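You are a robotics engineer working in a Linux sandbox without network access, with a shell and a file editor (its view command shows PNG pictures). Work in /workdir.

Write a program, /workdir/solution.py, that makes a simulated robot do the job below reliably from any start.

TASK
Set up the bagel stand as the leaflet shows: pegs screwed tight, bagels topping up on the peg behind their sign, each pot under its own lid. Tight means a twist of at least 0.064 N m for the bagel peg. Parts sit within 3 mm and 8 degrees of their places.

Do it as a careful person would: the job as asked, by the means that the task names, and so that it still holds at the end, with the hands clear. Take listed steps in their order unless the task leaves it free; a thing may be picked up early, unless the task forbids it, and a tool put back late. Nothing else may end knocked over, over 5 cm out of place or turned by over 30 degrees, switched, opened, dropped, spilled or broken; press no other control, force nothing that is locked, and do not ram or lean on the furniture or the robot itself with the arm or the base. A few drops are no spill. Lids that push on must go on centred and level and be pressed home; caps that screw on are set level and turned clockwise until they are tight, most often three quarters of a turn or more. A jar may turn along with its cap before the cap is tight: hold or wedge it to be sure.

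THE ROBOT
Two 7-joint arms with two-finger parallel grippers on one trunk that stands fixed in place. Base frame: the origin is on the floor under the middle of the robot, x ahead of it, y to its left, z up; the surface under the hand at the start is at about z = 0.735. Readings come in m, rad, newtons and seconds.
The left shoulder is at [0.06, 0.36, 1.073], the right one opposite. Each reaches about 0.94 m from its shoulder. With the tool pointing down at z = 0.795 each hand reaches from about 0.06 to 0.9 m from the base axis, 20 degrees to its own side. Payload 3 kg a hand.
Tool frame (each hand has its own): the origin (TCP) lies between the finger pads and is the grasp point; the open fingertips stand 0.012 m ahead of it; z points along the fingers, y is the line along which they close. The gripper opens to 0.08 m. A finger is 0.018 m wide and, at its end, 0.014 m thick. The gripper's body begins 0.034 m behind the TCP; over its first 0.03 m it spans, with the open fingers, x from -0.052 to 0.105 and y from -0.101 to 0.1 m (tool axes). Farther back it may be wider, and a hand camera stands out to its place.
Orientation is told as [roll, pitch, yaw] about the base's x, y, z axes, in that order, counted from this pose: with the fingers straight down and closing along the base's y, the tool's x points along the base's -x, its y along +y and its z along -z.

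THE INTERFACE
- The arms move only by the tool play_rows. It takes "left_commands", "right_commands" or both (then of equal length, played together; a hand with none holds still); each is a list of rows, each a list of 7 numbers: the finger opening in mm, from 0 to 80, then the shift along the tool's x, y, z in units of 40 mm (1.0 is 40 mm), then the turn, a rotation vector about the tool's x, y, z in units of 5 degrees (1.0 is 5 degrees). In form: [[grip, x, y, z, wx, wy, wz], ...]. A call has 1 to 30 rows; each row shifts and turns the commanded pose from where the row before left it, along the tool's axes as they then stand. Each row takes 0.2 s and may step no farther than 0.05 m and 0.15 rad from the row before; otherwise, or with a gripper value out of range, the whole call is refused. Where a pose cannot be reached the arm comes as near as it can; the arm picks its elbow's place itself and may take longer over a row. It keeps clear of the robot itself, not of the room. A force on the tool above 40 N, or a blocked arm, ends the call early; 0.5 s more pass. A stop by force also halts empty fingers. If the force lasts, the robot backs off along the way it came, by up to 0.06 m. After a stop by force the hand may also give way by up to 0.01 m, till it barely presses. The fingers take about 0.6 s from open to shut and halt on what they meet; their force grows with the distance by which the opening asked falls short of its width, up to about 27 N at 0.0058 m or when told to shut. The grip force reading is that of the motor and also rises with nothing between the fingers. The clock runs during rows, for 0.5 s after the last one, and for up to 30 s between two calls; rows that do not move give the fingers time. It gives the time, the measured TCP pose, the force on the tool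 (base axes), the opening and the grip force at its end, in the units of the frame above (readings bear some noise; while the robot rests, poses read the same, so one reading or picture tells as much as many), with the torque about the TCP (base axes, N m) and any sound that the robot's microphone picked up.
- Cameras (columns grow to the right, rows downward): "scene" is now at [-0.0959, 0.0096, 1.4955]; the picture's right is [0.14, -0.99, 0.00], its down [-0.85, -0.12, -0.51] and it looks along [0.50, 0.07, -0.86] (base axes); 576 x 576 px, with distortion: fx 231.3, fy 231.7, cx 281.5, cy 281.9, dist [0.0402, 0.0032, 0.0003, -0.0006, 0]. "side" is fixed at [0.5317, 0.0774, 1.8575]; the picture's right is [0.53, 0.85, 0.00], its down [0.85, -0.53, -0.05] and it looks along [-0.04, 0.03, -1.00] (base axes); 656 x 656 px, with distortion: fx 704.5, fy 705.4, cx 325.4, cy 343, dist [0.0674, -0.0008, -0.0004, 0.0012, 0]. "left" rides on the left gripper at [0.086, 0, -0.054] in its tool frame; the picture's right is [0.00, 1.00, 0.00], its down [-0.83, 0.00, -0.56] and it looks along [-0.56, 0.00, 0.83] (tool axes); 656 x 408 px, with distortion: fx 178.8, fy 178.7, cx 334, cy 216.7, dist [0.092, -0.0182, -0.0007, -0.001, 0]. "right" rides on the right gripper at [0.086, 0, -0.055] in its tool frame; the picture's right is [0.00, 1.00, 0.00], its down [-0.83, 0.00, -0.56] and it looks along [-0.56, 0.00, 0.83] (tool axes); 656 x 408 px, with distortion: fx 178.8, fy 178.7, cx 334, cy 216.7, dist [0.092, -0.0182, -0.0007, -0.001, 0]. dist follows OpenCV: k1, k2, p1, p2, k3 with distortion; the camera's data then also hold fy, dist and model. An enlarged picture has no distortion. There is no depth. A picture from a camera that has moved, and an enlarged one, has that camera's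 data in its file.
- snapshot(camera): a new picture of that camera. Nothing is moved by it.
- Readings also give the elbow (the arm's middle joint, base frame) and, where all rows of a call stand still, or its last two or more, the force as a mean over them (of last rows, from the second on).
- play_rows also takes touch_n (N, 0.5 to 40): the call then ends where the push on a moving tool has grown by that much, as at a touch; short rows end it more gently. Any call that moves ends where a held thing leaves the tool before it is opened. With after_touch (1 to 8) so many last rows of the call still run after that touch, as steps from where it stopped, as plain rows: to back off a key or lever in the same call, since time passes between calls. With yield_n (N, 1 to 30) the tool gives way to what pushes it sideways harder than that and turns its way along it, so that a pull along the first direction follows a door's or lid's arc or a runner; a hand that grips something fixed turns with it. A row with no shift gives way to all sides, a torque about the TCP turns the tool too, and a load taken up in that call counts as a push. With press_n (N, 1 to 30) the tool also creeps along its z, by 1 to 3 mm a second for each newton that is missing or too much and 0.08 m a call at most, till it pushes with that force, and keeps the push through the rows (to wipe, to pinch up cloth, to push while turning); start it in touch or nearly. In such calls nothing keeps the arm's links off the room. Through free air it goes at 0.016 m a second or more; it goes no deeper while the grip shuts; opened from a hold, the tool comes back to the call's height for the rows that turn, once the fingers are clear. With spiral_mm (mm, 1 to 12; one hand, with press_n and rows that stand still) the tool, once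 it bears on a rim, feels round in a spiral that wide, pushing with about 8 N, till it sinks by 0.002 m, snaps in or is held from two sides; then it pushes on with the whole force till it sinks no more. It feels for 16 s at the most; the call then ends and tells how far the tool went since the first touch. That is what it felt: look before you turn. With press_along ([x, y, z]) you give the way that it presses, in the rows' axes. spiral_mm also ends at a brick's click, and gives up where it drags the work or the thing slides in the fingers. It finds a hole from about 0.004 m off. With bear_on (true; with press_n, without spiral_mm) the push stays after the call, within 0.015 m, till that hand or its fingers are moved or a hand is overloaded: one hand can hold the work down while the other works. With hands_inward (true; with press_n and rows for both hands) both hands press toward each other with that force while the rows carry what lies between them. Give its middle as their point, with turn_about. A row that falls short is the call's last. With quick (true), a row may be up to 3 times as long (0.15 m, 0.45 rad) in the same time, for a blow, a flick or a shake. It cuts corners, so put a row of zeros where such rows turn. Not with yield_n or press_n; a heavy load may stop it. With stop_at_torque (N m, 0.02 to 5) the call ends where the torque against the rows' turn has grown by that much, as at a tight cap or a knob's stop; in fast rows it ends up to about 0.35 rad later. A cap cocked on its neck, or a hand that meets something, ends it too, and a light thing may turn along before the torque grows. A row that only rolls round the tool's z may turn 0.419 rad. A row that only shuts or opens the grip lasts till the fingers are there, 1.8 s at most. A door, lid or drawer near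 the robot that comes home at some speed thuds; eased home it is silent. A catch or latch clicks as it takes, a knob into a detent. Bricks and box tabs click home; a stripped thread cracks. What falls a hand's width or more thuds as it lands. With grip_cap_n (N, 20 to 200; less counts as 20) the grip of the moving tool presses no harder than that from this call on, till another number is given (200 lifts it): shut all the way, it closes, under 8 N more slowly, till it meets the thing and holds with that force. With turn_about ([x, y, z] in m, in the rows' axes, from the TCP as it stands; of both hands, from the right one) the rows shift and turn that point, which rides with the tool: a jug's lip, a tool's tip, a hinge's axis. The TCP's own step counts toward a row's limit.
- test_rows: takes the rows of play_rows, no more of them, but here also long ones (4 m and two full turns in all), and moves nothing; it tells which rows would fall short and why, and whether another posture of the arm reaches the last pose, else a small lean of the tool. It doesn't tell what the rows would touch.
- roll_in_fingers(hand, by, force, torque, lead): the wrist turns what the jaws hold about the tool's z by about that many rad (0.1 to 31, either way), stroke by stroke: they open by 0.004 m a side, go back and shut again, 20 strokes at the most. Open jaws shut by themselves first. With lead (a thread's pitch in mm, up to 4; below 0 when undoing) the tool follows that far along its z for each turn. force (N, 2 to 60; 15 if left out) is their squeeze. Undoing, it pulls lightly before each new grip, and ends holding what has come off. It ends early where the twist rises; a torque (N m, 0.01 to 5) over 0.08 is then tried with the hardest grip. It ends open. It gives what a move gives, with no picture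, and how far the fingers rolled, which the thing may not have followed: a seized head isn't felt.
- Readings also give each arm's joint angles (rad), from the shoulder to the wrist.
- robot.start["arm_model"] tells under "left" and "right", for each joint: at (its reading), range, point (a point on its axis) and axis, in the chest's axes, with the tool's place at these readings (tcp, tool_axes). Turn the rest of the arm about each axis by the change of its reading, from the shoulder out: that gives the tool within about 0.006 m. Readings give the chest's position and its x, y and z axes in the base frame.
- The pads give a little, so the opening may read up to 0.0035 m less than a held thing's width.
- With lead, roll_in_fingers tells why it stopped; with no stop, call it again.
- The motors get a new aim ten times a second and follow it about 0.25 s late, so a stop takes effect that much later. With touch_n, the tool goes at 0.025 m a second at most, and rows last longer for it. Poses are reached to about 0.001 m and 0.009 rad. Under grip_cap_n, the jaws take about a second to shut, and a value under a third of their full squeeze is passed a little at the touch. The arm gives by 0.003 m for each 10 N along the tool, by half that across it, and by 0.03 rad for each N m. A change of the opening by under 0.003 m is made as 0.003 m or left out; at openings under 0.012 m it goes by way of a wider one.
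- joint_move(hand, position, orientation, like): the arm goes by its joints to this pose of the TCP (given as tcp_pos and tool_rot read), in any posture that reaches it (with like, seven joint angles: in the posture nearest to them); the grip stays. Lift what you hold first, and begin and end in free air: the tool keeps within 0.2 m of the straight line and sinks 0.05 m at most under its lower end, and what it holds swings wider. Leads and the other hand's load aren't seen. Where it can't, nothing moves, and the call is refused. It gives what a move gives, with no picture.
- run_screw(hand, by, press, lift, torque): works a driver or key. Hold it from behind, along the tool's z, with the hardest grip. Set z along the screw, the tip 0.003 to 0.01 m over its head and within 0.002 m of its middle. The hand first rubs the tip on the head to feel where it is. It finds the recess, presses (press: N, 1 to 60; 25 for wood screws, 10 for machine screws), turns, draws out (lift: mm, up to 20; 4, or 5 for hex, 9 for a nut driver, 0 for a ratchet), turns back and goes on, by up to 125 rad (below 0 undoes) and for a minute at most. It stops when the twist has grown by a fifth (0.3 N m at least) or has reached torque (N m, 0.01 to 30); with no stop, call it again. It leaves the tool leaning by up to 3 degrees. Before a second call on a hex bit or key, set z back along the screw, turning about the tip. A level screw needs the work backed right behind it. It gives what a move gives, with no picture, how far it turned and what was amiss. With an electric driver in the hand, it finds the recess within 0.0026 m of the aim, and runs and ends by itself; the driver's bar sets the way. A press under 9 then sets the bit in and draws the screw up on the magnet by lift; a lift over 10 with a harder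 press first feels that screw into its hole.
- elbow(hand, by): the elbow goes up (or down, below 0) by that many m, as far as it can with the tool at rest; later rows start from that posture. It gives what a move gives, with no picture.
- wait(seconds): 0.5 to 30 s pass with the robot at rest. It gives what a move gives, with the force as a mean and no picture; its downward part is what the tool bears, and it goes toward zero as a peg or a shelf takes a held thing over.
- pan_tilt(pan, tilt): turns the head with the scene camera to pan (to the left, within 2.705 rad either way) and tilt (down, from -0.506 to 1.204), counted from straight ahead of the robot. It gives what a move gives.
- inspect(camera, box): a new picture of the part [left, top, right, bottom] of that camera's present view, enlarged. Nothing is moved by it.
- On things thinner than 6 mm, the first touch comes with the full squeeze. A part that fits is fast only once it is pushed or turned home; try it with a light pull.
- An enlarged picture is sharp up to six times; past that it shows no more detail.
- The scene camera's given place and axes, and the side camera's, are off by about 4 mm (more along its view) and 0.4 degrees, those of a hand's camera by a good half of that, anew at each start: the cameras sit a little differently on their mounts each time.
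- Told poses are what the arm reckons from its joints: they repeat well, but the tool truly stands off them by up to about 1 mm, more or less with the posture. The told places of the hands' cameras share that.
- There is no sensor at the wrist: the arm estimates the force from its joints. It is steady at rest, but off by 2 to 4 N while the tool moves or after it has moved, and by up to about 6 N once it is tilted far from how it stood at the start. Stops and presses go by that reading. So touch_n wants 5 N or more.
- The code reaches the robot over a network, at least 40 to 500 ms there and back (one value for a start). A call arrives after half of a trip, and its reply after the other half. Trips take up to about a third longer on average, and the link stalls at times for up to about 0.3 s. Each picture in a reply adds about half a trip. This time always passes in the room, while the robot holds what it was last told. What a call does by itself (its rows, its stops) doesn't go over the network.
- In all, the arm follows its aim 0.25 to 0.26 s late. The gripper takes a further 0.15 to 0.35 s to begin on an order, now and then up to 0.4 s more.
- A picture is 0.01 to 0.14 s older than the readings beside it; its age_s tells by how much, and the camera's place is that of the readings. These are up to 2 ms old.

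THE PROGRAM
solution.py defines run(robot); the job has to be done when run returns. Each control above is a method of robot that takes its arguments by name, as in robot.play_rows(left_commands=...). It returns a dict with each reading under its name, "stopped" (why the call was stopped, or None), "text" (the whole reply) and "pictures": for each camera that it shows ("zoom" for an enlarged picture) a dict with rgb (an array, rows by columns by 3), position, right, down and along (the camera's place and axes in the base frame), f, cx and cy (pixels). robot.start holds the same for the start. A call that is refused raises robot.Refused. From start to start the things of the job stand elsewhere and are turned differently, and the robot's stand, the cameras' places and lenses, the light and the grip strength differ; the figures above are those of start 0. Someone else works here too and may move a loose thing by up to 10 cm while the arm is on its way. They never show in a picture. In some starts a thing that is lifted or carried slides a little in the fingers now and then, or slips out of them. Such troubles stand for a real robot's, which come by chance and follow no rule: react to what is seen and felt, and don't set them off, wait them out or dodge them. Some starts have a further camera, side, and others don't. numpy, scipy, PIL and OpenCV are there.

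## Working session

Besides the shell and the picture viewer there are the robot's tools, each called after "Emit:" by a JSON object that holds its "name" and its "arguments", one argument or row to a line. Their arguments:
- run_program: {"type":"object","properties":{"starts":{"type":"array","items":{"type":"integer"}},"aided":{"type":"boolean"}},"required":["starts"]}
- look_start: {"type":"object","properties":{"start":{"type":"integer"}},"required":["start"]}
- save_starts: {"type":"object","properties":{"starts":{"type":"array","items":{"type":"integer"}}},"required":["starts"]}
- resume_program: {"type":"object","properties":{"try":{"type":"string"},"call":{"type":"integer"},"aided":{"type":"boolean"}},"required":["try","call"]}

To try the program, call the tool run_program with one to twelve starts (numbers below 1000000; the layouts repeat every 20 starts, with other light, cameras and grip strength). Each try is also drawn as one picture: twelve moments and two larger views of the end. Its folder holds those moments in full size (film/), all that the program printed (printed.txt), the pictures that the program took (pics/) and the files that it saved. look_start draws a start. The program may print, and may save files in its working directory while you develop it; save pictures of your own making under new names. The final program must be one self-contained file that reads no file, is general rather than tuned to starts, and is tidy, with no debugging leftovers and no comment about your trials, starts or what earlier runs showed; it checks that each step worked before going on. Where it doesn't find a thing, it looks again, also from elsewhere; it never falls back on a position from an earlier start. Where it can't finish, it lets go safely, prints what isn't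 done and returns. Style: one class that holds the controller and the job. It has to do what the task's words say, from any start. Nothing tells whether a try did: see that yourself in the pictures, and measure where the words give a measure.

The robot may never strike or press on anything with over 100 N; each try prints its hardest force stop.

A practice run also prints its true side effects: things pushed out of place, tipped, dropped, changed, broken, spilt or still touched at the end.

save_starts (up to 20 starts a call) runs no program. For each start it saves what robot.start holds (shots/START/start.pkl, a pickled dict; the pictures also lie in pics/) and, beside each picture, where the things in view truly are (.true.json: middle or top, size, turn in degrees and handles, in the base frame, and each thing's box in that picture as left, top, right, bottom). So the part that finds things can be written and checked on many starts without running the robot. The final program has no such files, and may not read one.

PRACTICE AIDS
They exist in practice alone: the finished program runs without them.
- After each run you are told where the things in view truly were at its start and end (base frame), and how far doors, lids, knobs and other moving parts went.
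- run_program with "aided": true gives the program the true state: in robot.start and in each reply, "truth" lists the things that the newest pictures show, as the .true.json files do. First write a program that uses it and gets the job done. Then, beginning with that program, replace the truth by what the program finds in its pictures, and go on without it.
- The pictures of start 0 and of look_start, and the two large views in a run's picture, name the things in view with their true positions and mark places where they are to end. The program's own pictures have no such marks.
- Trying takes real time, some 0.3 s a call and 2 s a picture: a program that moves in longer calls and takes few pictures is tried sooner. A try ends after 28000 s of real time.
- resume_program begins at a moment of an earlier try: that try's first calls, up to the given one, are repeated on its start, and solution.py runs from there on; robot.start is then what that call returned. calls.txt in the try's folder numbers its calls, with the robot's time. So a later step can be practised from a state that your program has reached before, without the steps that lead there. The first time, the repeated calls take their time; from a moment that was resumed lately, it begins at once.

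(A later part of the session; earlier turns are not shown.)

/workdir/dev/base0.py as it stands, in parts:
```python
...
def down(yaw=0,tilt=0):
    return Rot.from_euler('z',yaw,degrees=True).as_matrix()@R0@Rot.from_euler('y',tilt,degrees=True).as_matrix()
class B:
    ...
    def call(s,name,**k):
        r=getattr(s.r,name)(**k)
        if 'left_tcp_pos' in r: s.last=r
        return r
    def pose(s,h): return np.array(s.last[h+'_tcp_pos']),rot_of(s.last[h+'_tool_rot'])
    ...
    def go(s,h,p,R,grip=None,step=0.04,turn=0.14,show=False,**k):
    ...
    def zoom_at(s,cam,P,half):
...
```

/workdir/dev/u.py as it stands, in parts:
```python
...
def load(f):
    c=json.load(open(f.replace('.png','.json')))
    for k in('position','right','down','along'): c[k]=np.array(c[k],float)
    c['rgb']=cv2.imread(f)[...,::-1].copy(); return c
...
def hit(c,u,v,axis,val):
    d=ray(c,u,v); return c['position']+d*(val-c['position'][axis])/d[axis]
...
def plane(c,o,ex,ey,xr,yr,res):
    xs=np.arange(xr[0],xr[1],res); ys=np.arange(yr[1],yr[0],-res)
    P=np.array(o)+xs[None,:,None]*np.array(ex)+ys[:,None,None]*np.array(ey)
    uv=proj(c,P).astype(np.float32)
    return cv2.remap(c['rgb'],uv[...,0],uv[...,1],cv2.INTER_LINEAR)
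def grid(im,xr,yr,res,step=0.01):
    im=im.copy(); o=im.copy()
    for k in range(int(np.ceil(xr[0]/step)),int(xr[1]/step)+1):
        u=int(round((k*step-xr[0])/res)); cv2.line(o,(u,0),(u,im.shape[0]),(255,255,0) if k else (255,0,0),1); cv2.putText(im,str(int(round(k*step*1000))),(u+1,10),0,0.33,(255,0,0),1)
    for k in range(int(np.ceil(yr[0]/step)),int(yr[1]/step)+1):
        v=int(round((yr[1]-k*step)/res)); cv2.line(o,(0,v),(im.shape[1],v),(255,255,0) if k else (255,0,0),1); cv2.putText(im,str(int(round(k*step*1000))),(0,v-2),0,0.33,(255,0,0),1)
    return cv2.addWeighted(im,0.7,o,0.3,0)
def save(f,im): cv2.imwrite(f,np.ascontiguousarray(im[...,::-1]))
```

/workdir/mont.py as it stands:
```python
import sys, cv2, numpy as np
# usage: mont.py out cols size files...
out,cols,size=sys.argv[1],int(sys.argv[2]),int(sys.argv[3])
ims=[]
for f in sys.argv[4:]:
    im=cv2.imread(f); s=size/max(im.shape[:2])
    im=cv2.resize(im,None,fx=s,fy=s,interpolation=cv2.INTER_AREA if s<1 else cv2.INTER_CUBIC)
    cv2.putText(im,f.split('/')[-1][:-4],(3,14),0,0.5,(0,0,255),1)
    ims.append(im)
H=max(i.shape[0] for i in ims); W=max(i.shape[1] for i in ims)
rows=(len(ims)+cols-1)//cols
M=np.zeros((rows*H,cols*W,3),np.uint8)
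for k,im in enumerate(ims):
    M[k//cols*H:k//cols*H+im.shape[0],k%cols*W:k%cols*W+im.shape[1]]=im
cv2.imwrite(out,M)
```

View /workdir/v/a.png

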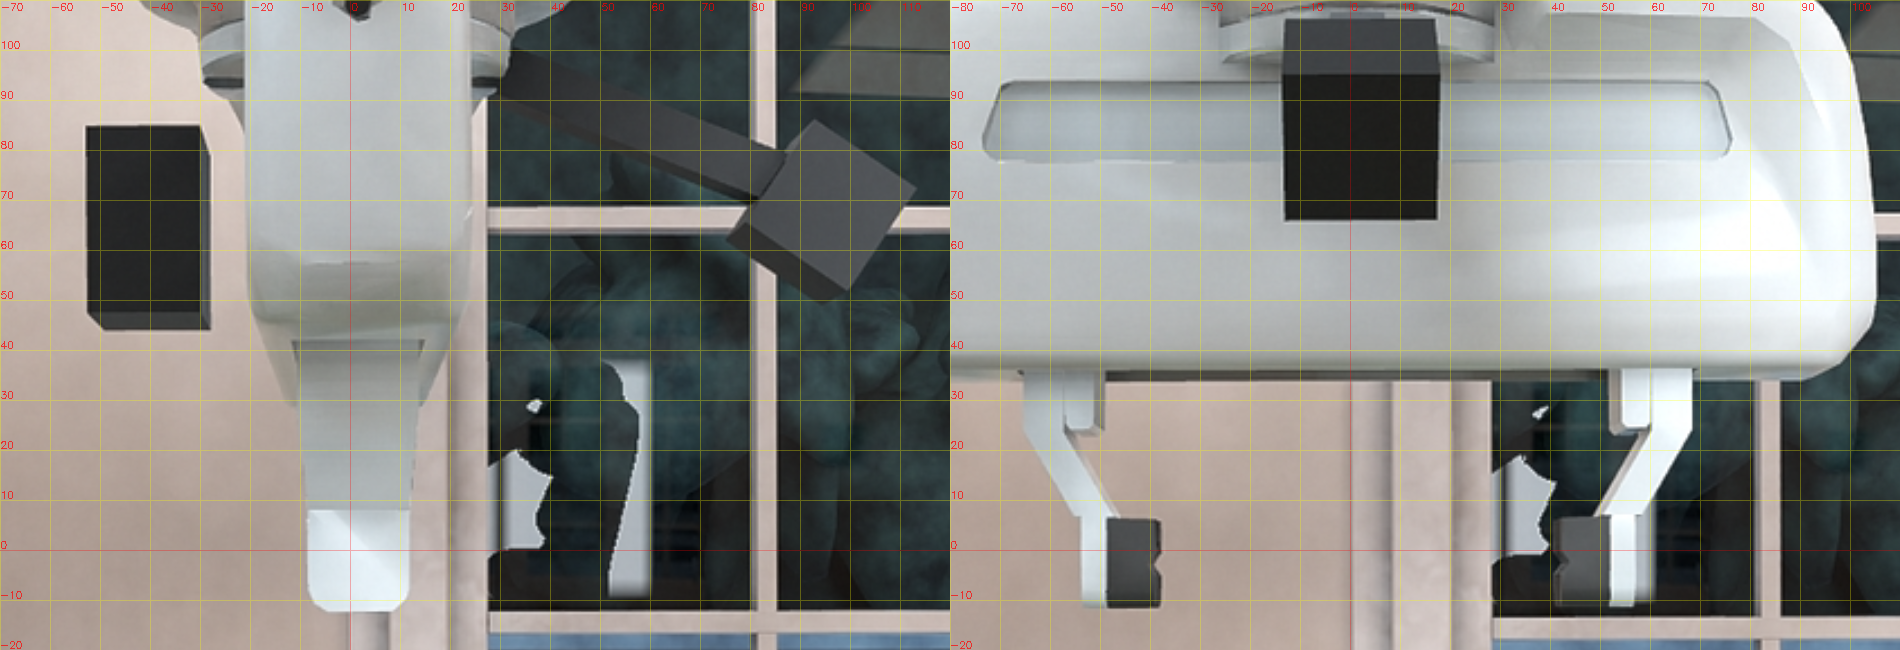

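```bash
cd /workdir; cat > /tmp/a.py <<'E'
import sys; sys.path.insert(0,'dev')
from u import *
c=load('runs/003_start7/pics/024_right.png')
for u,v in[(1808-1312,515-412),(1777-1312,583-412),(1742-1312,630-412)]:
    print(hit(c,u,v,2,0.745))
for u,v in[(1856-1312,517-412),(1808-1312,598-412),(1760-1312,652-412)]:
    print(hit(c,u,v,2,0.82),hit(c,u,v,2,0.83))
print(hit(c,1610-1312,596-412,2,0.745),hit(c,1608-1312,541-412,2,0.745))
E
python3 /tmp/a.py
cat dev/base0.py - > solution.py <<'E'
def run(robot):
    b=B(robot)
    b.go('left',[0.45,0.3,1.0],down(0))
    # board views
    for p,yaw in (([0.52,0.17,0.87],0),([0.5,0.17,0.87],-90),([0.49,0.17,0.87],-180)):
        b.go('left',p,down(yaw)) if yaw>-180 else (b.go('left',p,down(-170)))
        b.zoom_at('left',[0.505,0.17,0.76],200)
    b.go('left',[0.45,0.3,1.0],down(-90))
    b.go('left',[0.45,0.06,0.95],down(-90,-55))
    def show(p,R):
        b.go('right',[p[0],p[1],0.95],R)
        b.go('right',[0.45,-0.08,0.95],down(0)) if 0 else None
    items=[('pot',[0.449,-0.204,0.762],0,70),('lid',[0.379,-0.067,0.7585],0,40),('sign',[0.513,-0.146,0.765],65-90,70)]
    b.go('left',[0.45,0.12,0.98],down(-90,-55))
    for name,p,yaw,op in items:
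        b.go('right',[p[0],p[1]-0.0,0.85],down(yaw),grip=op)
        b.go('right',p,down(yaw),step=0.02)
        b.grip['right']=0
        r=b.call('play_rows',right_commands=[[0,0,0,0,0,0,0]]*2)
        print(name,r['right_gripper_width'],r['right_gripper_force'])
        b.go('right',[p[0],p[1],0.85],down(yaw))
        b.zoom_at('right',np.array(b.pose('right')[0])-[0,0,0.01],100)
        b.go('right',[0.45,-0.02,0.955],down(90))
        b.zoom_at('left',[0.45,-0.02,0.945],55)
        b.go('right',[0.45,-0.02,0.955],down(0,0))
        b.go('right',[0.45,-0.02,1.03],down(0,0))
        b.zoom_at('left',[0.45,-0.02,1.02],55)
        b.go('right',[p[0],p[1],0.85],down(yaw))
        b.go('right',np.array(p)+[0,0,0.001],down(yaw),step=0.02)
        r=b.call('play_rows',right_commands=[[op,0,0,0,0,0,0]]*2); b.grip['right']=op
        b.go('right',[p[0],p[1],0.85],down(yaw))
E
```

```text
[ 0.70933919 -0.03386391  0.745     ]
[ 0.70941102 -0.14442958  0.745     ]
[ 0.67729785 -0.25746667  0.745     ]
[ 0.71434055 -0.03403918  0.82      ] [ 0.70509027 -0.03336739  0.83      ]
[ 0.71329306 -0.14336504  0.82      ] [ 0.70407955 -0.13885591  0.83      ]
[ 0.68039842 -0.26023232  0.82      ] [ 0.6723395  -0.25162115  0.83      ]
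[ 0.37210682 -0.17163157  0.745     ] [ 0.38092046 -0.06694626  0.745     ]
```

```bash
cd /workdir; sed -i "s/items=\[('pot'/items=[('peg',[0.709,-0.144,0.812],0,50),('pot'/; s/,0.85\],down(yaw)/,0.92],down(yaw)/g" solution.py; sed -i "s/b.zoom_at('left',\[0.45,-0.02,0.945\],55)/b.zoom_at('left',[0.45,-0.02,0.945 if name!='peg' else 0.92],55 if name!='peg' else 70)/; s/b.zoom_at('left',\[0.45,-0.02,1.02\],55)/b.zoom_at('left',[0.45,-0.02,1.02 if name!='peg' else 1.03],55)/; s/b.go('right',\[0.45,-0.02,1.03\],down(0,0))/b.go('right',[0.45,-0.02,1.03 if name!='peg' else 1.1],down(0,0))/" solution.py; tail -32 solution.py
```

```text
        return c
def run(robot):
    b=B(robot)
    b.go('left',[0.45,0.3,1.0],down(0))
    # board views
    for p,yaw in (([0.52,0.17,0.87],0),([0.5,0.17,0.87],-90),([0.49,0.17,0.87],-180)):
        b.go('left',p,down(yaw)) if yaw>-180 else (b.go('left',p,down(-170)))
        b.zoom_at('left',[0.505,0.17,0.76],200)
    b.go('left',[0.45,0.3,1.0],down(-90))
    b.go('left',[0.45,0.06,0.95],down(-90,-55))
    def show(p,R):
        b.go('right',[p[0],p[1],0.95],R)
        b.go('right',[0.45,-0.08,0.95],down(0)) if 0 else None
    items=[('peg',[0.709,-0.144,0.812],0,50),('pot',[0.449,-0.204,0.762],0,70),('lid',[0.379,-0.067,0.7585],0,40),('sign',[0.513,-0.146,0.765],65-90,70)]
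    b.go('left',[0.45,0.12,0.98],down(-90,-55))
    for name,p,yaw,op in items:
        b.go('right',[p[0],p[1]-0.0,0.92],down(yaw),grip=op)
        b.go('right',p,down(yaw),step=0.02)
        b.grip['right']=0
        r=b.call('play_rows',right_commands=[[0,0,0,0,0,0,0]]*2)
        print(name,r['right_gripper_width'],r['right_gripper_force'])
        b.go('right',[p[0],p[1],0.92],down(yaw))
        b.zoom_at('right',np.array(b.pose('right')[0])-[0,0,0.01],100)
        b.go('right',[0.45,-0.02,0.955],down(90))
        b.zoom_at('left',[0.45,-0.02,0.945 if name!='peg' else 0.92],55 if name!='peg' else 70)
        b.go('right',[0.45,-0.02,0.955],down(0,0))
        b.go('right',[0.45,-0.02,1.03 if name!='peg' else 1.1],down(0,0))
        b.zoom_at('left',[0.45,-0.02,1.02 if name!='peg' else 1.03],55)
        b.go('right',[p[0],p[1],0.92],down(yaw))
        b.go('right',np.array(p)+[0,0,0.001],down(yaw),step=0.02)
        r=b.call('play_rows',right_commands=[[op,0,0,0,0,0,0]]*2); b.grip['right']=op
        b.go('right',[p[0],p[1],0.92],down(yaw))
```

Emit:
{"name": "run_program", "arguments": {
  "starts": [7]
}}

```text
start 7: the program ran to its end; ended at 112 s after 66 calls; force stops 0; side effects: none; picture: runs/004_start7/film.png
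truly, at the start (base frame, m): bagel board middle [0.505, 0.17, 0.751], turned 69.0 degrees; sesame bagel middle [0.46, 0.517, 0.752], turned -84.0 degrees; sesame bagel middle [0.363, 0.595, 0.752], turned -14.0 degrees; sesame bagel middle [0.557, 0.44, 0.752], turned 56.0 degrees; sesame sign middle [0.513, -0.146, 0.752], turned 65.0 degrees; poppy bagel middle [0.538, 0.615, 0.752], turned -59.0 degrees; poppy bagel middle [0.373, 0.507, 0.752], turned 11.0 degrees; poppy bagel middle [0.47, 0.43, 0.752], turned 81.0 degrees; poppy sign middle [0.601, -0.108, 0.752], turned 31.0 degrees; onion bagel middle [0.383, 0.42, 0.752], turned -34.0 degrees; onion bagel middle [0.45, 0.605, 0.752], turned 36.0 degrees; onion bagel middle [0.548, 0.527, 0.752], turned 106.0 degrees; onion sign middle [0.595, -0.061, 0.752], turned 160.0 degrees; blue spread pot middle [0.449, -0.204, 0.752], turned -85.0 degrees; blue pot lid middle [0.379, -0.067, 0.748], turned -63.0 degrees; green spread pot middle [0.46, -0.052, 0.752], turned -88.0 degrees
truly, at the end (base frame, m): bagel board middle [0.505, 0.17, 0.751], turned 69.0 degrees; sesame bagel middle [0.46, 0.517, 0.752], turned -84.0 degrees; sesame bagel middle [0.363, 0.595, 0.752], turned -14.0 degrees; sesame bagel middle [0.557, 0.44, 0.752], turned 56.0 degrees; sesame sign middle [0.514, -0.146, 0.752], turned 65.0 degrees; poppy bagel middle [0.538, 0.615, 0.752], turned -59.0 degrees; poppy bagel middle [0.373, 0.507, 0.752], turned 11.0 degrees; poppy bagel middle [0.47, 0.43, 0.752], turned 81.0 degrees; poppy sign middle [0.601, -0.108, 0.752], turned 31.0 degrees; onion bagel middle [0.383, 0.42, 0.752], turned -34.0 degrees; onion bagel middle [0.45, 0.605, 0.752], turned 36.0 degrees; onion bagel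 middle [0.548, 0.527, 0.752], turned 106.0 degrees; onion sign middle [0.595, -0.061, 0.752], turned 160.0 degrees; blue spread pot middle [0.451, -0.203, 0.752], turned -85.0 degrees; blue pot lid middle [0.379, -0.067, 0.749], turned -63.0 degrees; green spread pot middle [0.46, -0.052, 0.752], turned -88.0 degrees
95 0.1 q [0.335, -0.087, 0.415, 2.609, 0.061, 0.613, 0.698] []
right t 69.1 err [0.3 1.  0.8] [0.17 0.   0.23] F [-0.7, 0.0, 0.7] w 0.0395 0.2 q [0.459, 0.421, 0.197, 2.553, -0.424, 0.19, 1.054] []
lid 0.0144 20.4
right t 72.5 err [-0.5  0.4 -0.1] [0.17 0.   0.11] F [0.0, -1.1, -0.8] w 0.0144 20.2 q [0.271, -0.089, 0.482, 2.611, 0.077, 0.607, 0.684] []
right t 76.0 err [ 0.5 -0.1 -0.8] [-0.4  0.  -0.5] F [-0.5, -0.5, -0.5] w 0.0144 20.4 q [0.267, 0.082, 0.452, 2.304, -0.059, 0.77, -0.801] []
right t 79.4 err [ 0.3 -0.7  0.4] [0.11 0.11 0.4 ] F [0.7, -0.5, -1.4] w 0.0144 19.9 q [0.337, 0.075, 0.379, 2.309, -0.037, 0.764, 0.735] []
right t 80.6 err [-0.3  0.2  0. ] [0.06 0.   0.  ] F [1.5, 0.4, -0.2] w 0.0144 20.0 q [0.333, -0.047, 0.38, 2.234, 0.023, 0.951, 0.7] []
right t 82.4 err [-0.4 -0.1 -0.4] [ 0.17 -0.06  0.  ] F [1.7, -1.0, -0.5] w 0.0144 20.1 q [0.353, -0.086, 0.396, 2.613, 0.059, 0.604, 0.7] []
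right t 85.0 err [0.6 0.1 0.2] [ 0.17 -0.06  0.  ] F [-0.9, -2.2, 3.7] w 0.0144 19.8 q [0.496, 0.415, 0.169, 2.559, -0.379, 0.183, 1.023] []
right t 88.3 err [-0.3  0.3 -0.2] [-0.23 -0.11 -0.  ] F [0.6, -0.6, -0.2] w 0.0403 0.1 q [0.33, -0.084, 0.421, 2.608, 0.052, 0.613, 0.707] []
right t 89.8 err [ 0.8 -0.5 -0.4] [-0.09  0.48 -0.32] F [0.8, -0.1, 0.3] w 0.0703 0.1 q [0.173, 0.105, 0.264, 2.379, -0.04, 0.67, 0.909] []
right t 92.1 err [-0.2  1.2 -0.5] [-0.07 -0.16 -0.1 ] F [-0.1, -0.6, 0.5] w 0.0703 0.1 q [0.265, 0.494, 0.143, 2.351, -0.232, 0.307, 1.052] []
sign 0.0494 20.1
right t 95.7 err [ 0.2 -1.9  0.3] [ 0.39 -0.12 -0.21] F [1.2, -0.6, 0.1] w 0.0494 19.9 q [0.173, 0.094, 0.262, 2.391, -0.031, 0.656, 0.897] []
right t 99.7 err [-0.1  0.6  0. ] [-0.23  0.   -0.22] F [0.3, -0.3, -1.6] w 0.0494 19.6 q [0.246, 0.08, 0.473, 2.306, -0.056, 0.766, -0.808] []
right t 103.1 err [-0.5  0.9  0. ] [ 0.29 -0.11  0.69] F [0.9, -1.0, 0.1] w 0.0494 20.2 q [0.319, 0.075, 0.401, 2.311, -0.038, 0.757, 0.733] []
right t 104.3 err [ 0.1 -0.2 -0.1] [-0.11  0.   -0.52] F [0.6, -0.1, 0.5] w 0.0494 20.0 q [0.314, -0.047, 0.4, 2.232, 0.021, 0.955, 0.709] []
right t 106.3 err [ 0.3 -0.2  0.4] [ 0.06 -0.15  0.08] F [-0.8, -0.5, 0.4] w 0.0494 20.2 q [0.18, 0.098, 0.258, 2.388, -0.042, 0.656, 0.906] []
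right t 108.6 err [0.1 0.2 0. ] [-0.05 -0.1   0.08] F [0.9, -0.3, 0.1] w 0.0494 19.7 q [0.232, 0.492, 0.169, 2.349, -0.265, 0.316, 1.07] []
right t 111.7 err [-0.1 -0.6 -0.8] [-0.02 -0.05  0.13] F [0.6, 0.0, -1.0] w 0.0695 0.1 q [0.141, 0.099, 0.298, 2.388, -0.051, 0.658, 0.913] []
```

```bash
cd /workdir; grep -E "^(peg|pot|lid|sign|STOP)" runs/004_start7/printed.txt; P=runs/004_start7/pics; python3 mont.py v/a.png 3 656 $(ls $P/*zoom.png)
```

```text
peg 0.0125 20.2
pot 0.0475 19.9
lid 0.0144 20.4
sign 0.0494 20.1
```

View /workdir/v/a.png

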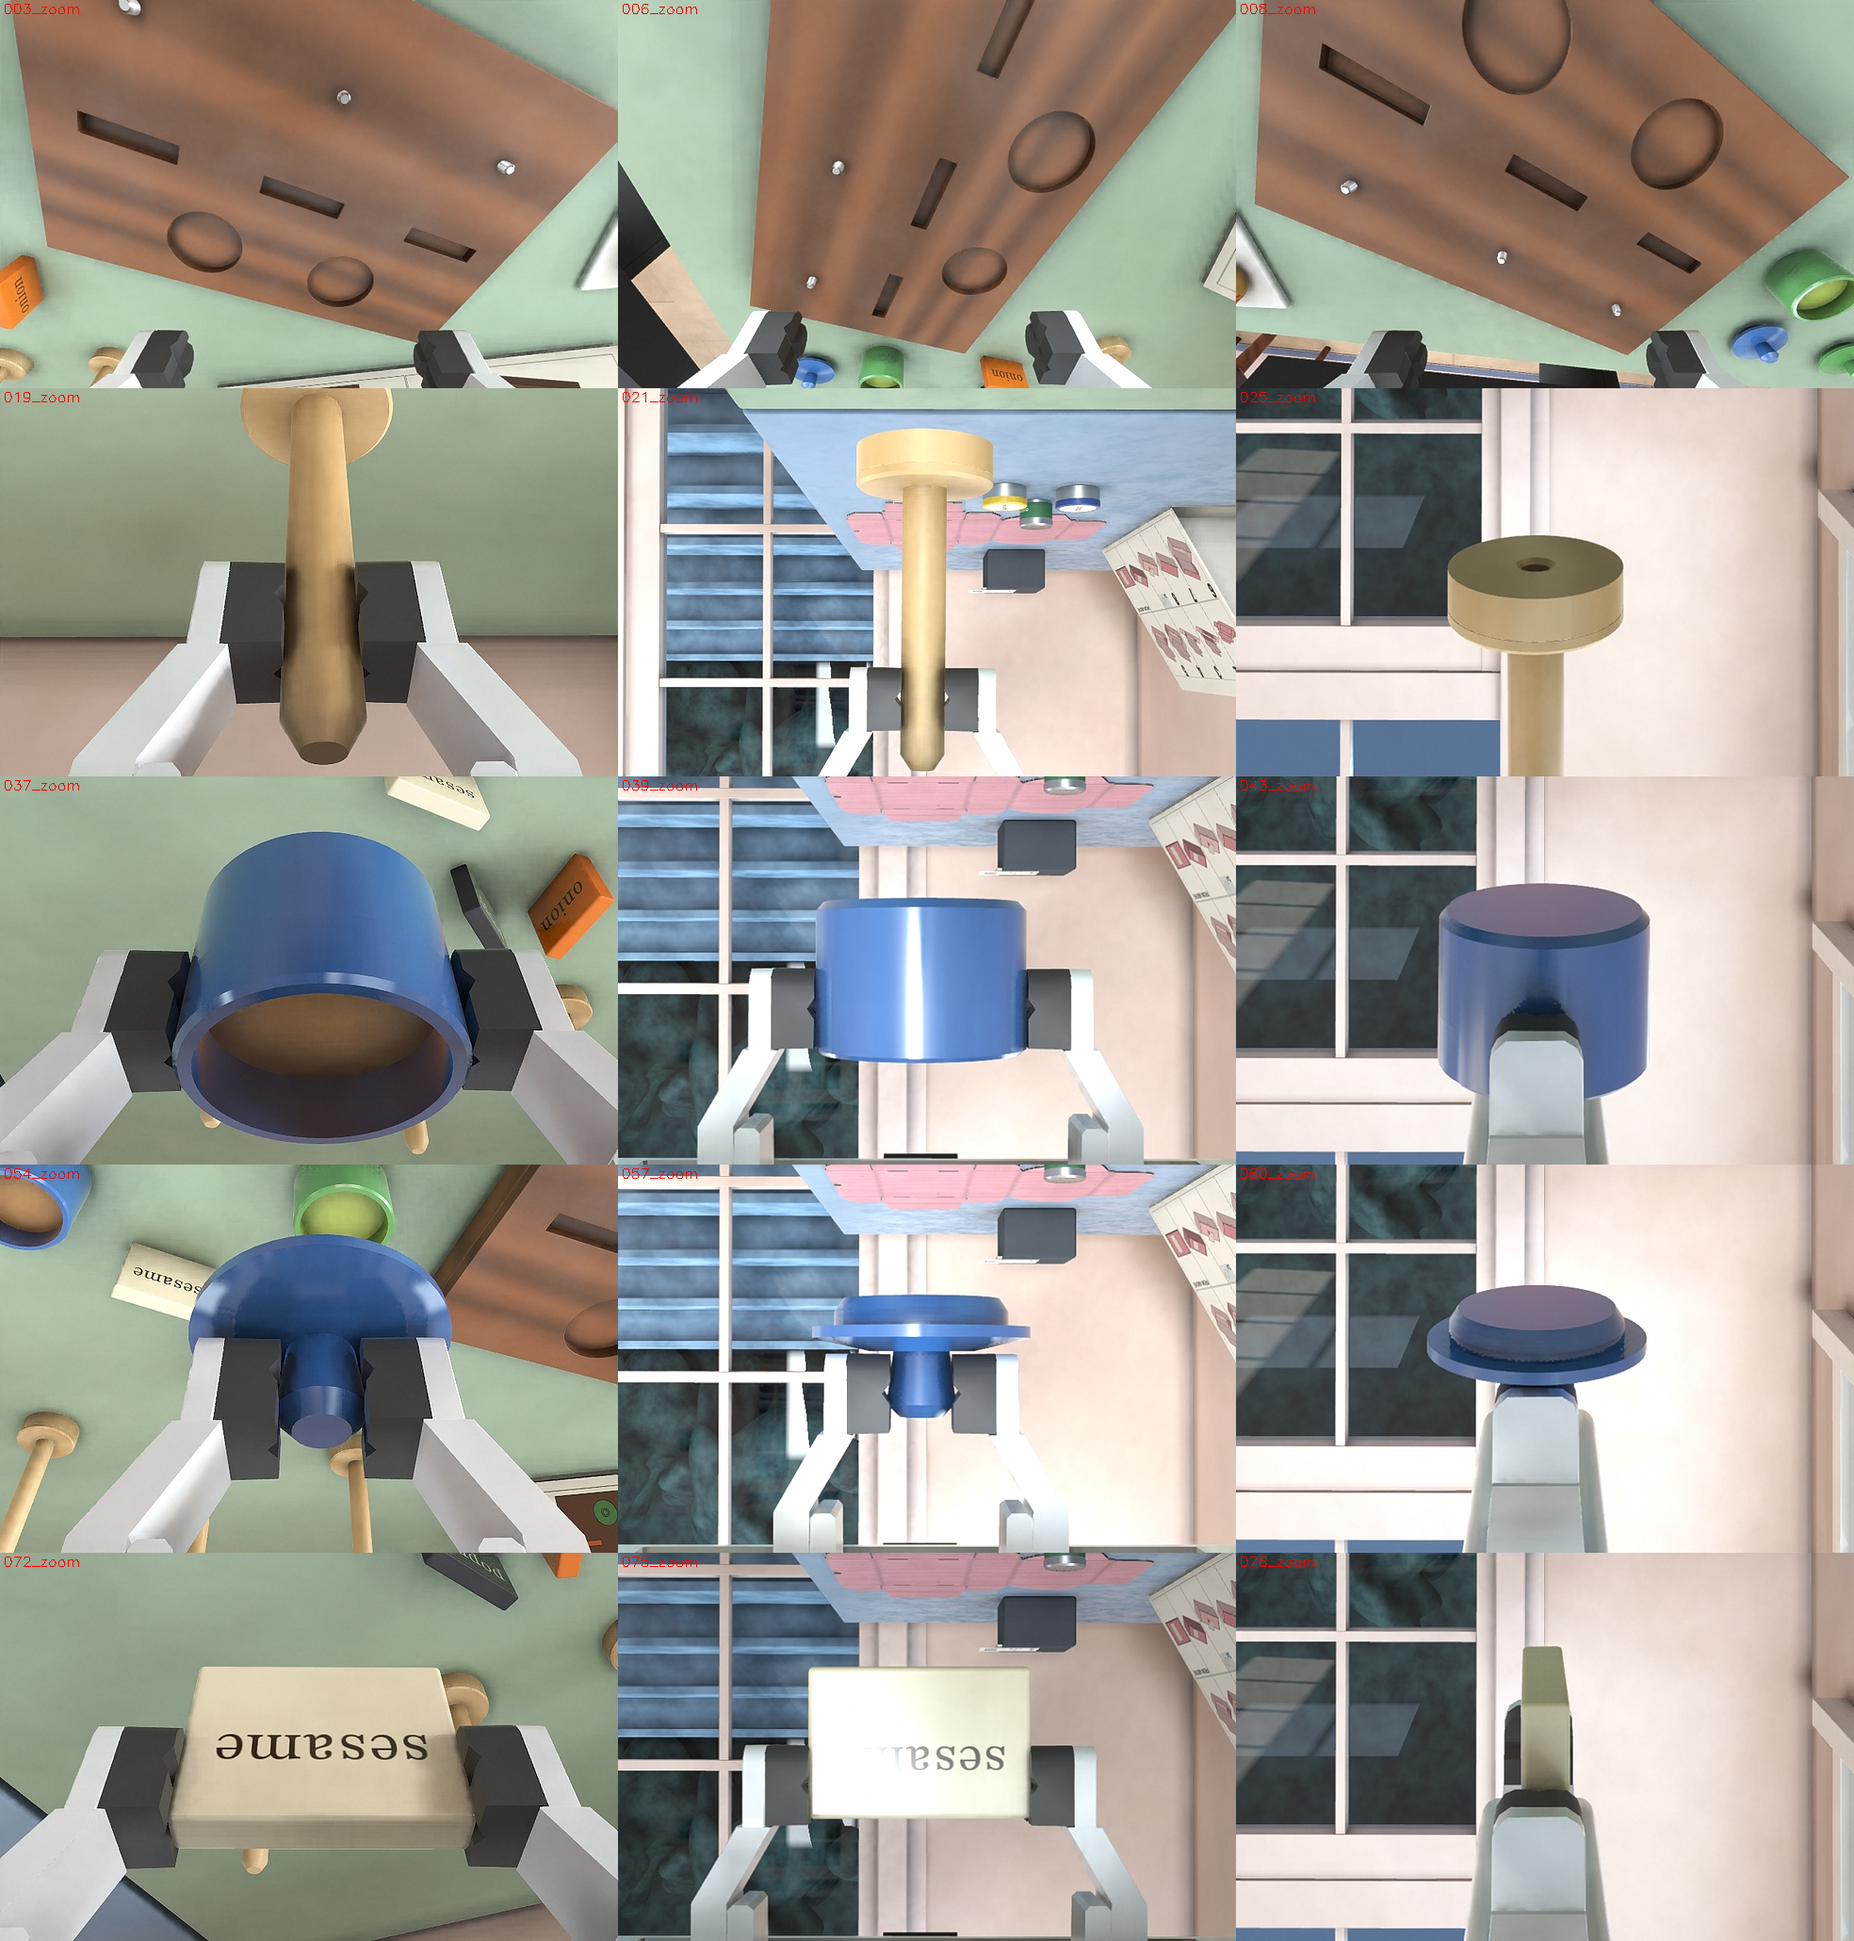

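```bash
cd /workdir; cat > /tmp/a.py <<'E'
import sys; sys.path.insert(0,'dev')
from u import *
P='runs/004_start7/pics/'
ims=[]
for f,yr in(('021',(-0.085,0.025)),('039',(-0.035,0.015)),('057',(-0.035,0.015)),('075',(-0.035,0.015))):
    c=load(P+f+'_zoom.png'); xr=(-0.035,0.035)
    ims.append(grid(plane(c,[0.45,-0.02,0.955],[-1,0,0],[0,0,1],xr,yr,0.0001),xr,yr,0.0001,0.005))
H=ims[0].shape[0]
def pad(a): return np.vstack([a,np.zeros((H-a.shape[0],)+a.shape[1:],np.uint8)])
save('v/a.png',np.hstack([ims[0],pad(np.vstack(ims[1:3]))]))
ims=[]
import math
a=math.radians(69); ex=[math.cos(a),math.sin(a),0]; ey=[-math.sin(a),math.cos(a),0]
for f in('003','006','008'):
    c=load(P+f+'_zoom.png'); xr=(-0.16,0.16); yr=(-0.11,0.11)
    ims.append(grid(plane(c,[0.505,0.17,0.759],ex,ey,xr,yr,0.00035),xr,yr,0.00035,0.01))
save('v/b.png',np.vstack([np.hstack(ims[:2]),np.hstack([ims[2],ims[2]*0])]))
E
python3 /tmp/a.py
```

```text
(no output)
```

View /workdir/v/a.png

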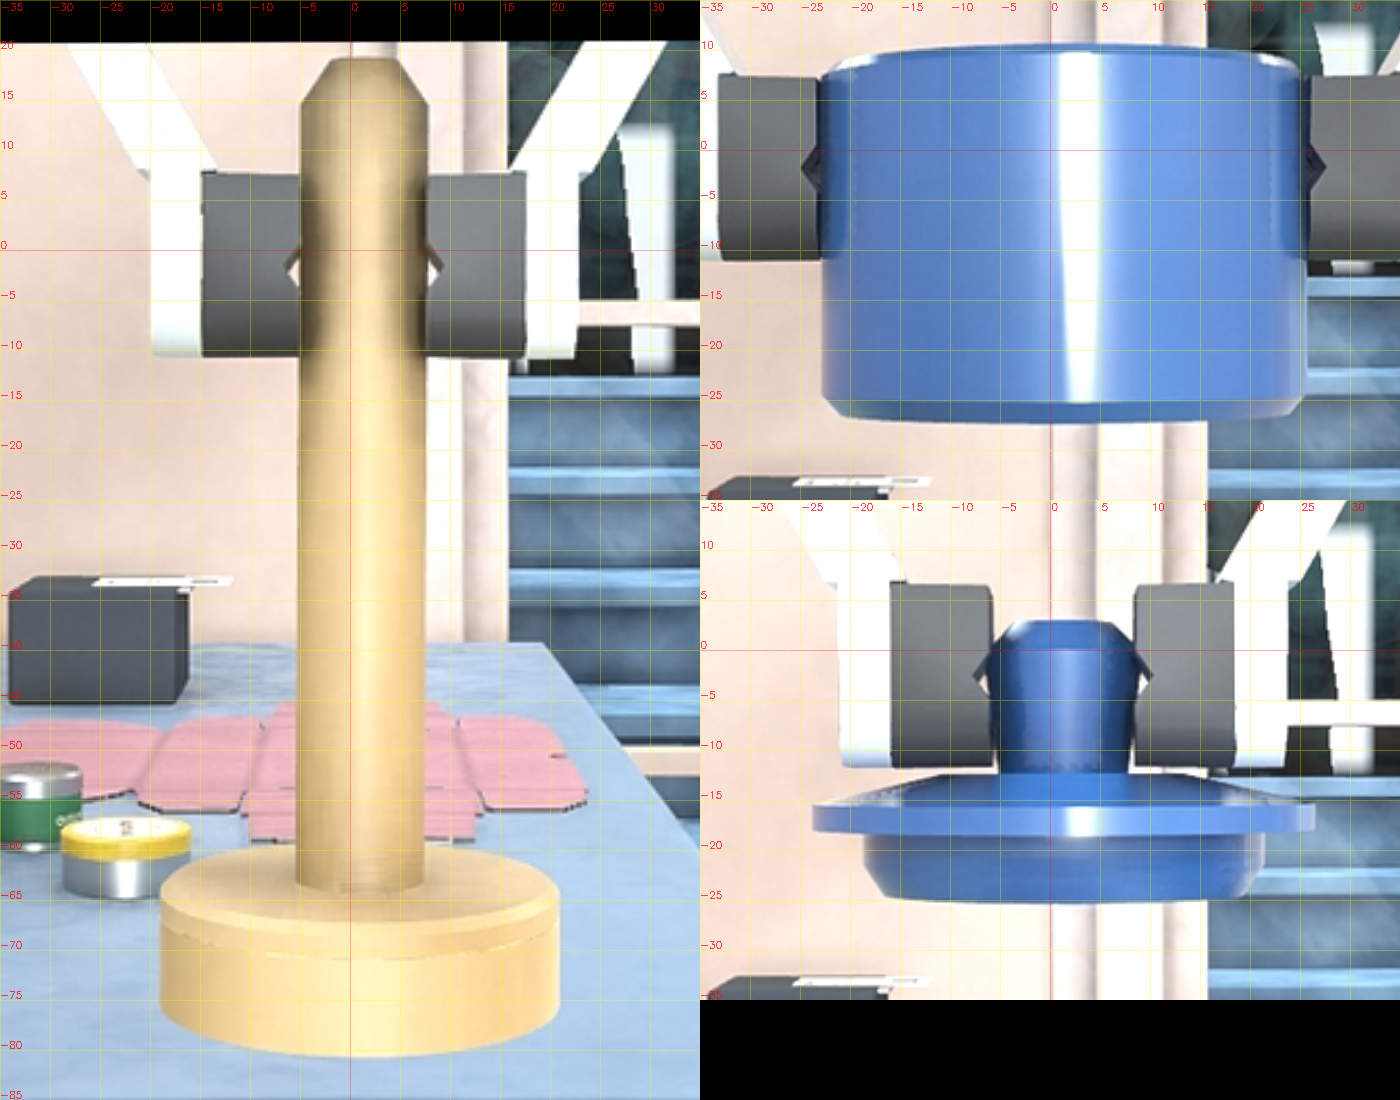

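View /workdir/v/b.png

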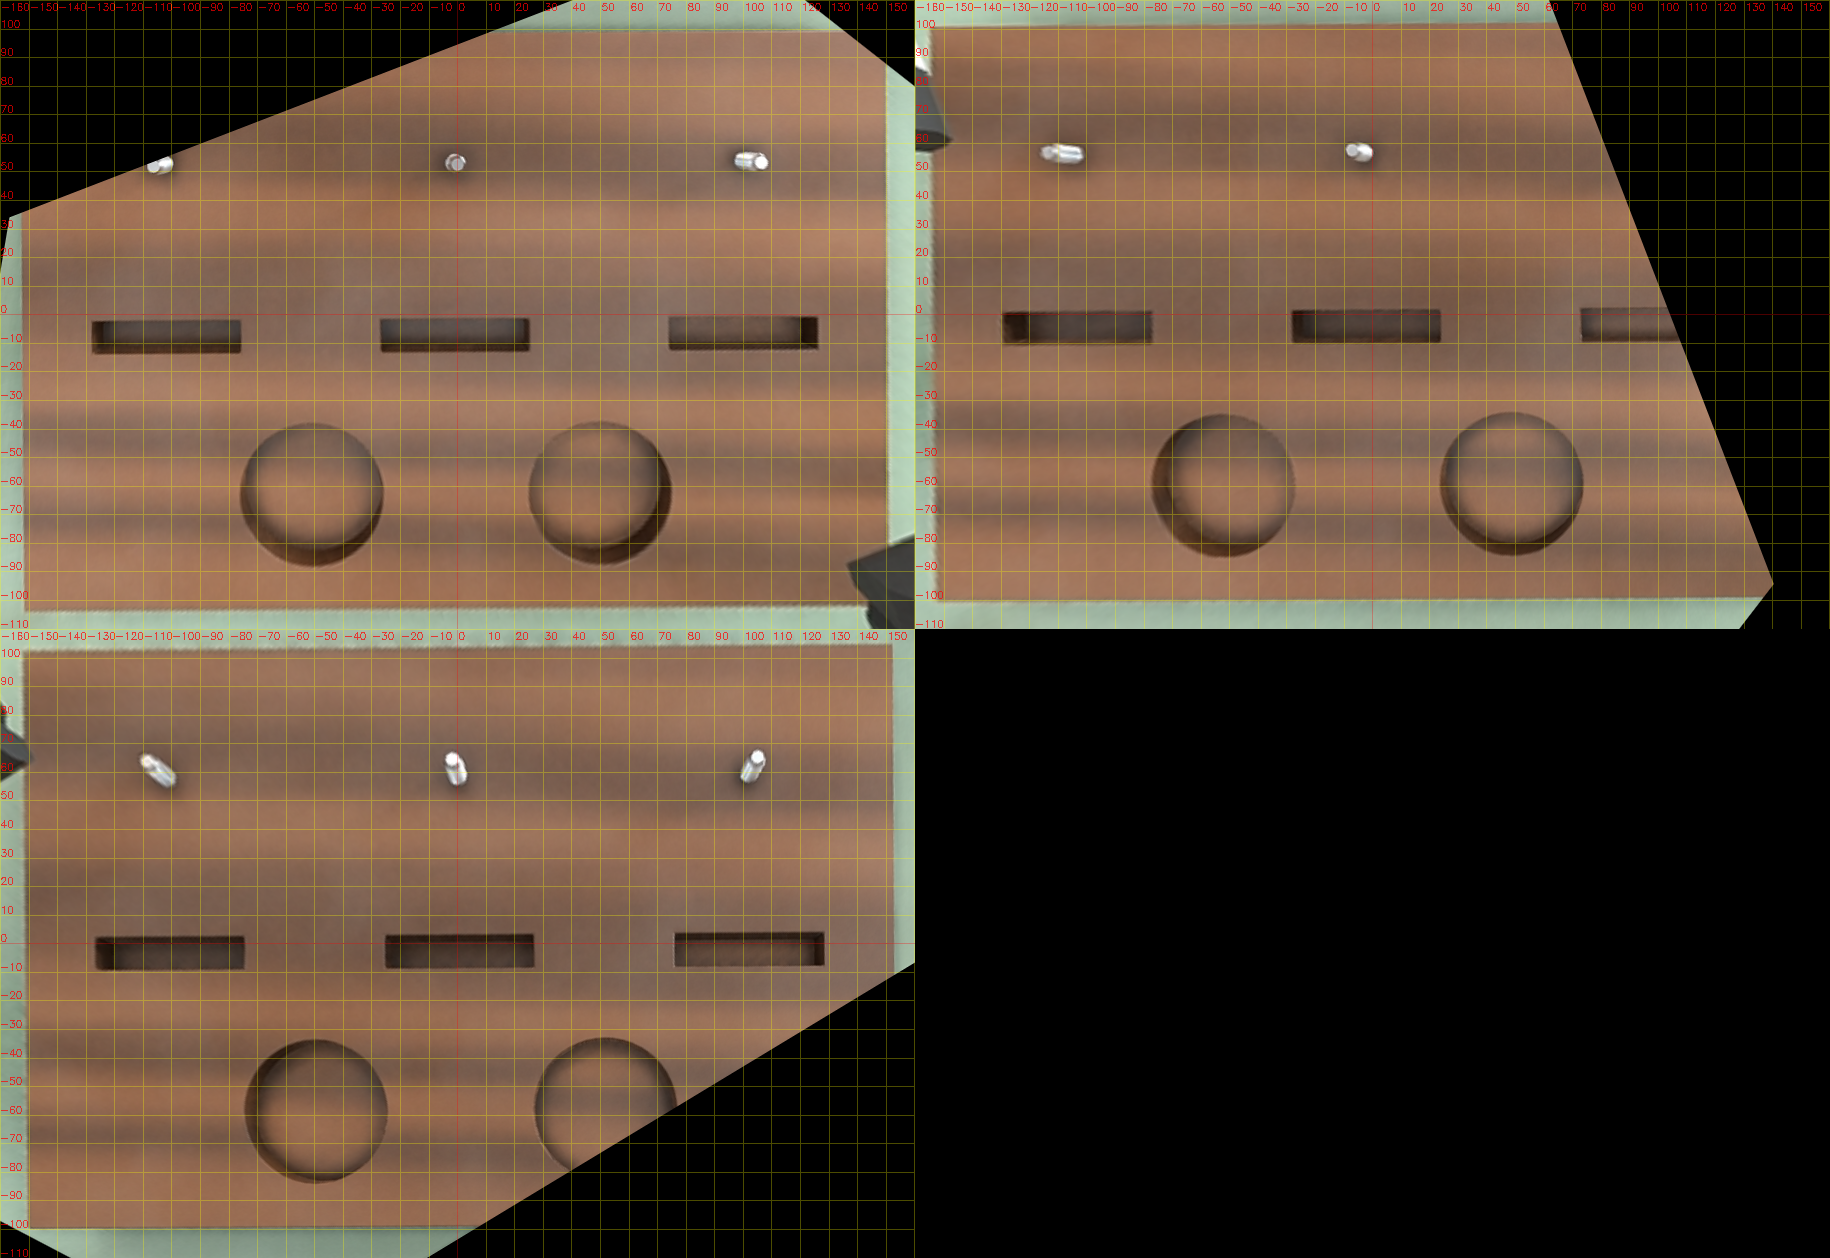

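```bash
cd /workdir; cat >> dev/base0.py <<'E'
    def brief(s,r,h):
        keep=[l for l in r['text'].split('\n') if not l.startswith(('chest','head','left_' if h=='right' else 'right_',h+'_elbow',h+'_joint',h+' joints'))]
        print('   >>',r['stopped'],'|',' ; '.join(keep))
    def fine(s,h,p,R):
        for i in range(3):
            s.go(h,p,R,step=0.02)
            if np.linalg.norm(s.pose(h)[0]-p)<0.0004: break
E
cat dev/base0.py - > solution.py <<'E'
def run(robot):
    b=B(robot)
    b.go('left',[0.45,0.5,1.0],down(0))
    a=np.radians(69.2); ex=np.array([np.cos(a),np.sin(a),0]); ey=np.array([-np.sin(a),np.cos(a),0]); O=np.array([0.505,0.17,0.759])
    h='right'
    for p,x,tq in(([0.709,-0.144,0.818],-0.1,0.075),([0.709,-0.034,0.818],0.0,0.12)):
        b.go(h,[p[0],p[1],0.9],down(20),grip=50)
        b.go(h,p,down(20),step=0.02)
        b.grip[h]=0
        r=b.call('play_rows',right_commands=[[0,0,0,0,0,0,0]]*2); b.brief(r,h)
        b.go(h,[p[0],p[1],0.96],down(20))
        S=O+x*ex+0.057*ey
        b.go(h,S+[0,0,0.2],down(20))
        b.fine(h,S+[0,0,0.083+0.014],down(20))
        b.zoom_at(h,S,60)
        r=b.go(h,S+[0,0,0.083-0.003],down(20),step=0.003,touch_n=5); b.brief(r,h)
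        b.zoom_at('scene',S,20)
        r=b.call('play_rows',right_commands=[[0,0,0,0,0,0,0]]*5,press_n=8,spiral_mm=4); b.brief(r,h)
        b.zoom_at('scene',S,20)
        for i in range(3):
            r=b.call('roll_in_fingers',hand=h,by=20,torque=tq,lead=1.0); b.brief(r,h)
            b.zoom_at('scene',S,20)
            if r['stopped'] or 'twist' in r['text']: break
        b.grip[h]=50
        b.call('play_rows',right_commands=[[50,0,0,0,0,0,0]]*2)
        p,R=b.pose(h)
        b.go(h,p+[0,0,0.1],R)
    b.go(h,[0.45,-0.3,1.0],down(0))
    h='left'
    p=np.array([0.557,0.44,0.757])
    b.go(h,p+[0,0,0.06],down(-45),grip=72)
    b.zoom_at(h,p,120)
    b.fine(h,p,down(-45))
    for w in(66,63,60,57,54,51):
        b.grip[h]=w
        r=b.call('play_rows',left_commands=[[w,0,0,0,0,0,0]]*3); b.brief(r,h)
    b.go(h,p+[0,0,0.06],down(-45))
    b.zoom_at(h,p+[0,0,0.06],150)
    b.go(h,p+[0,0,0.001],down(-45))
    b.call('play_rows',left_commands=[[72,0,0,0,0,0,0]]*3);b.grip[h]=72
    b.go(h,p+[0,0,0.06],down(-45))
    b.zoom_at(h,p,120)
    p=np.array([0.383,0.42,0.757])
    b.go(h,p+[0,0,0.06],down(-45),grip=72)
    b.fine(h,p,down(-45))
    r=b.call('play_rows',left_commands=[[0,0,0,0,0,0,0]]*3); b.brief(r,h);b.grip[h]=0
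    b.go(h,p+[0,0,0.06],down(-45))
    b.zoom_at(h,p+[0,0,0.06],150)
    b.go(h,p+[0,0,0.001],down(-45))
    b.call('play_rows',left_commands=[[72,0,0,0,0,0,0]]*3);b.grip[h]=72
    b.go(h,p+[0,0,0.06],down(-45))
    b.zoom_at(h,p,120)
E
```

```text
(no output)
```

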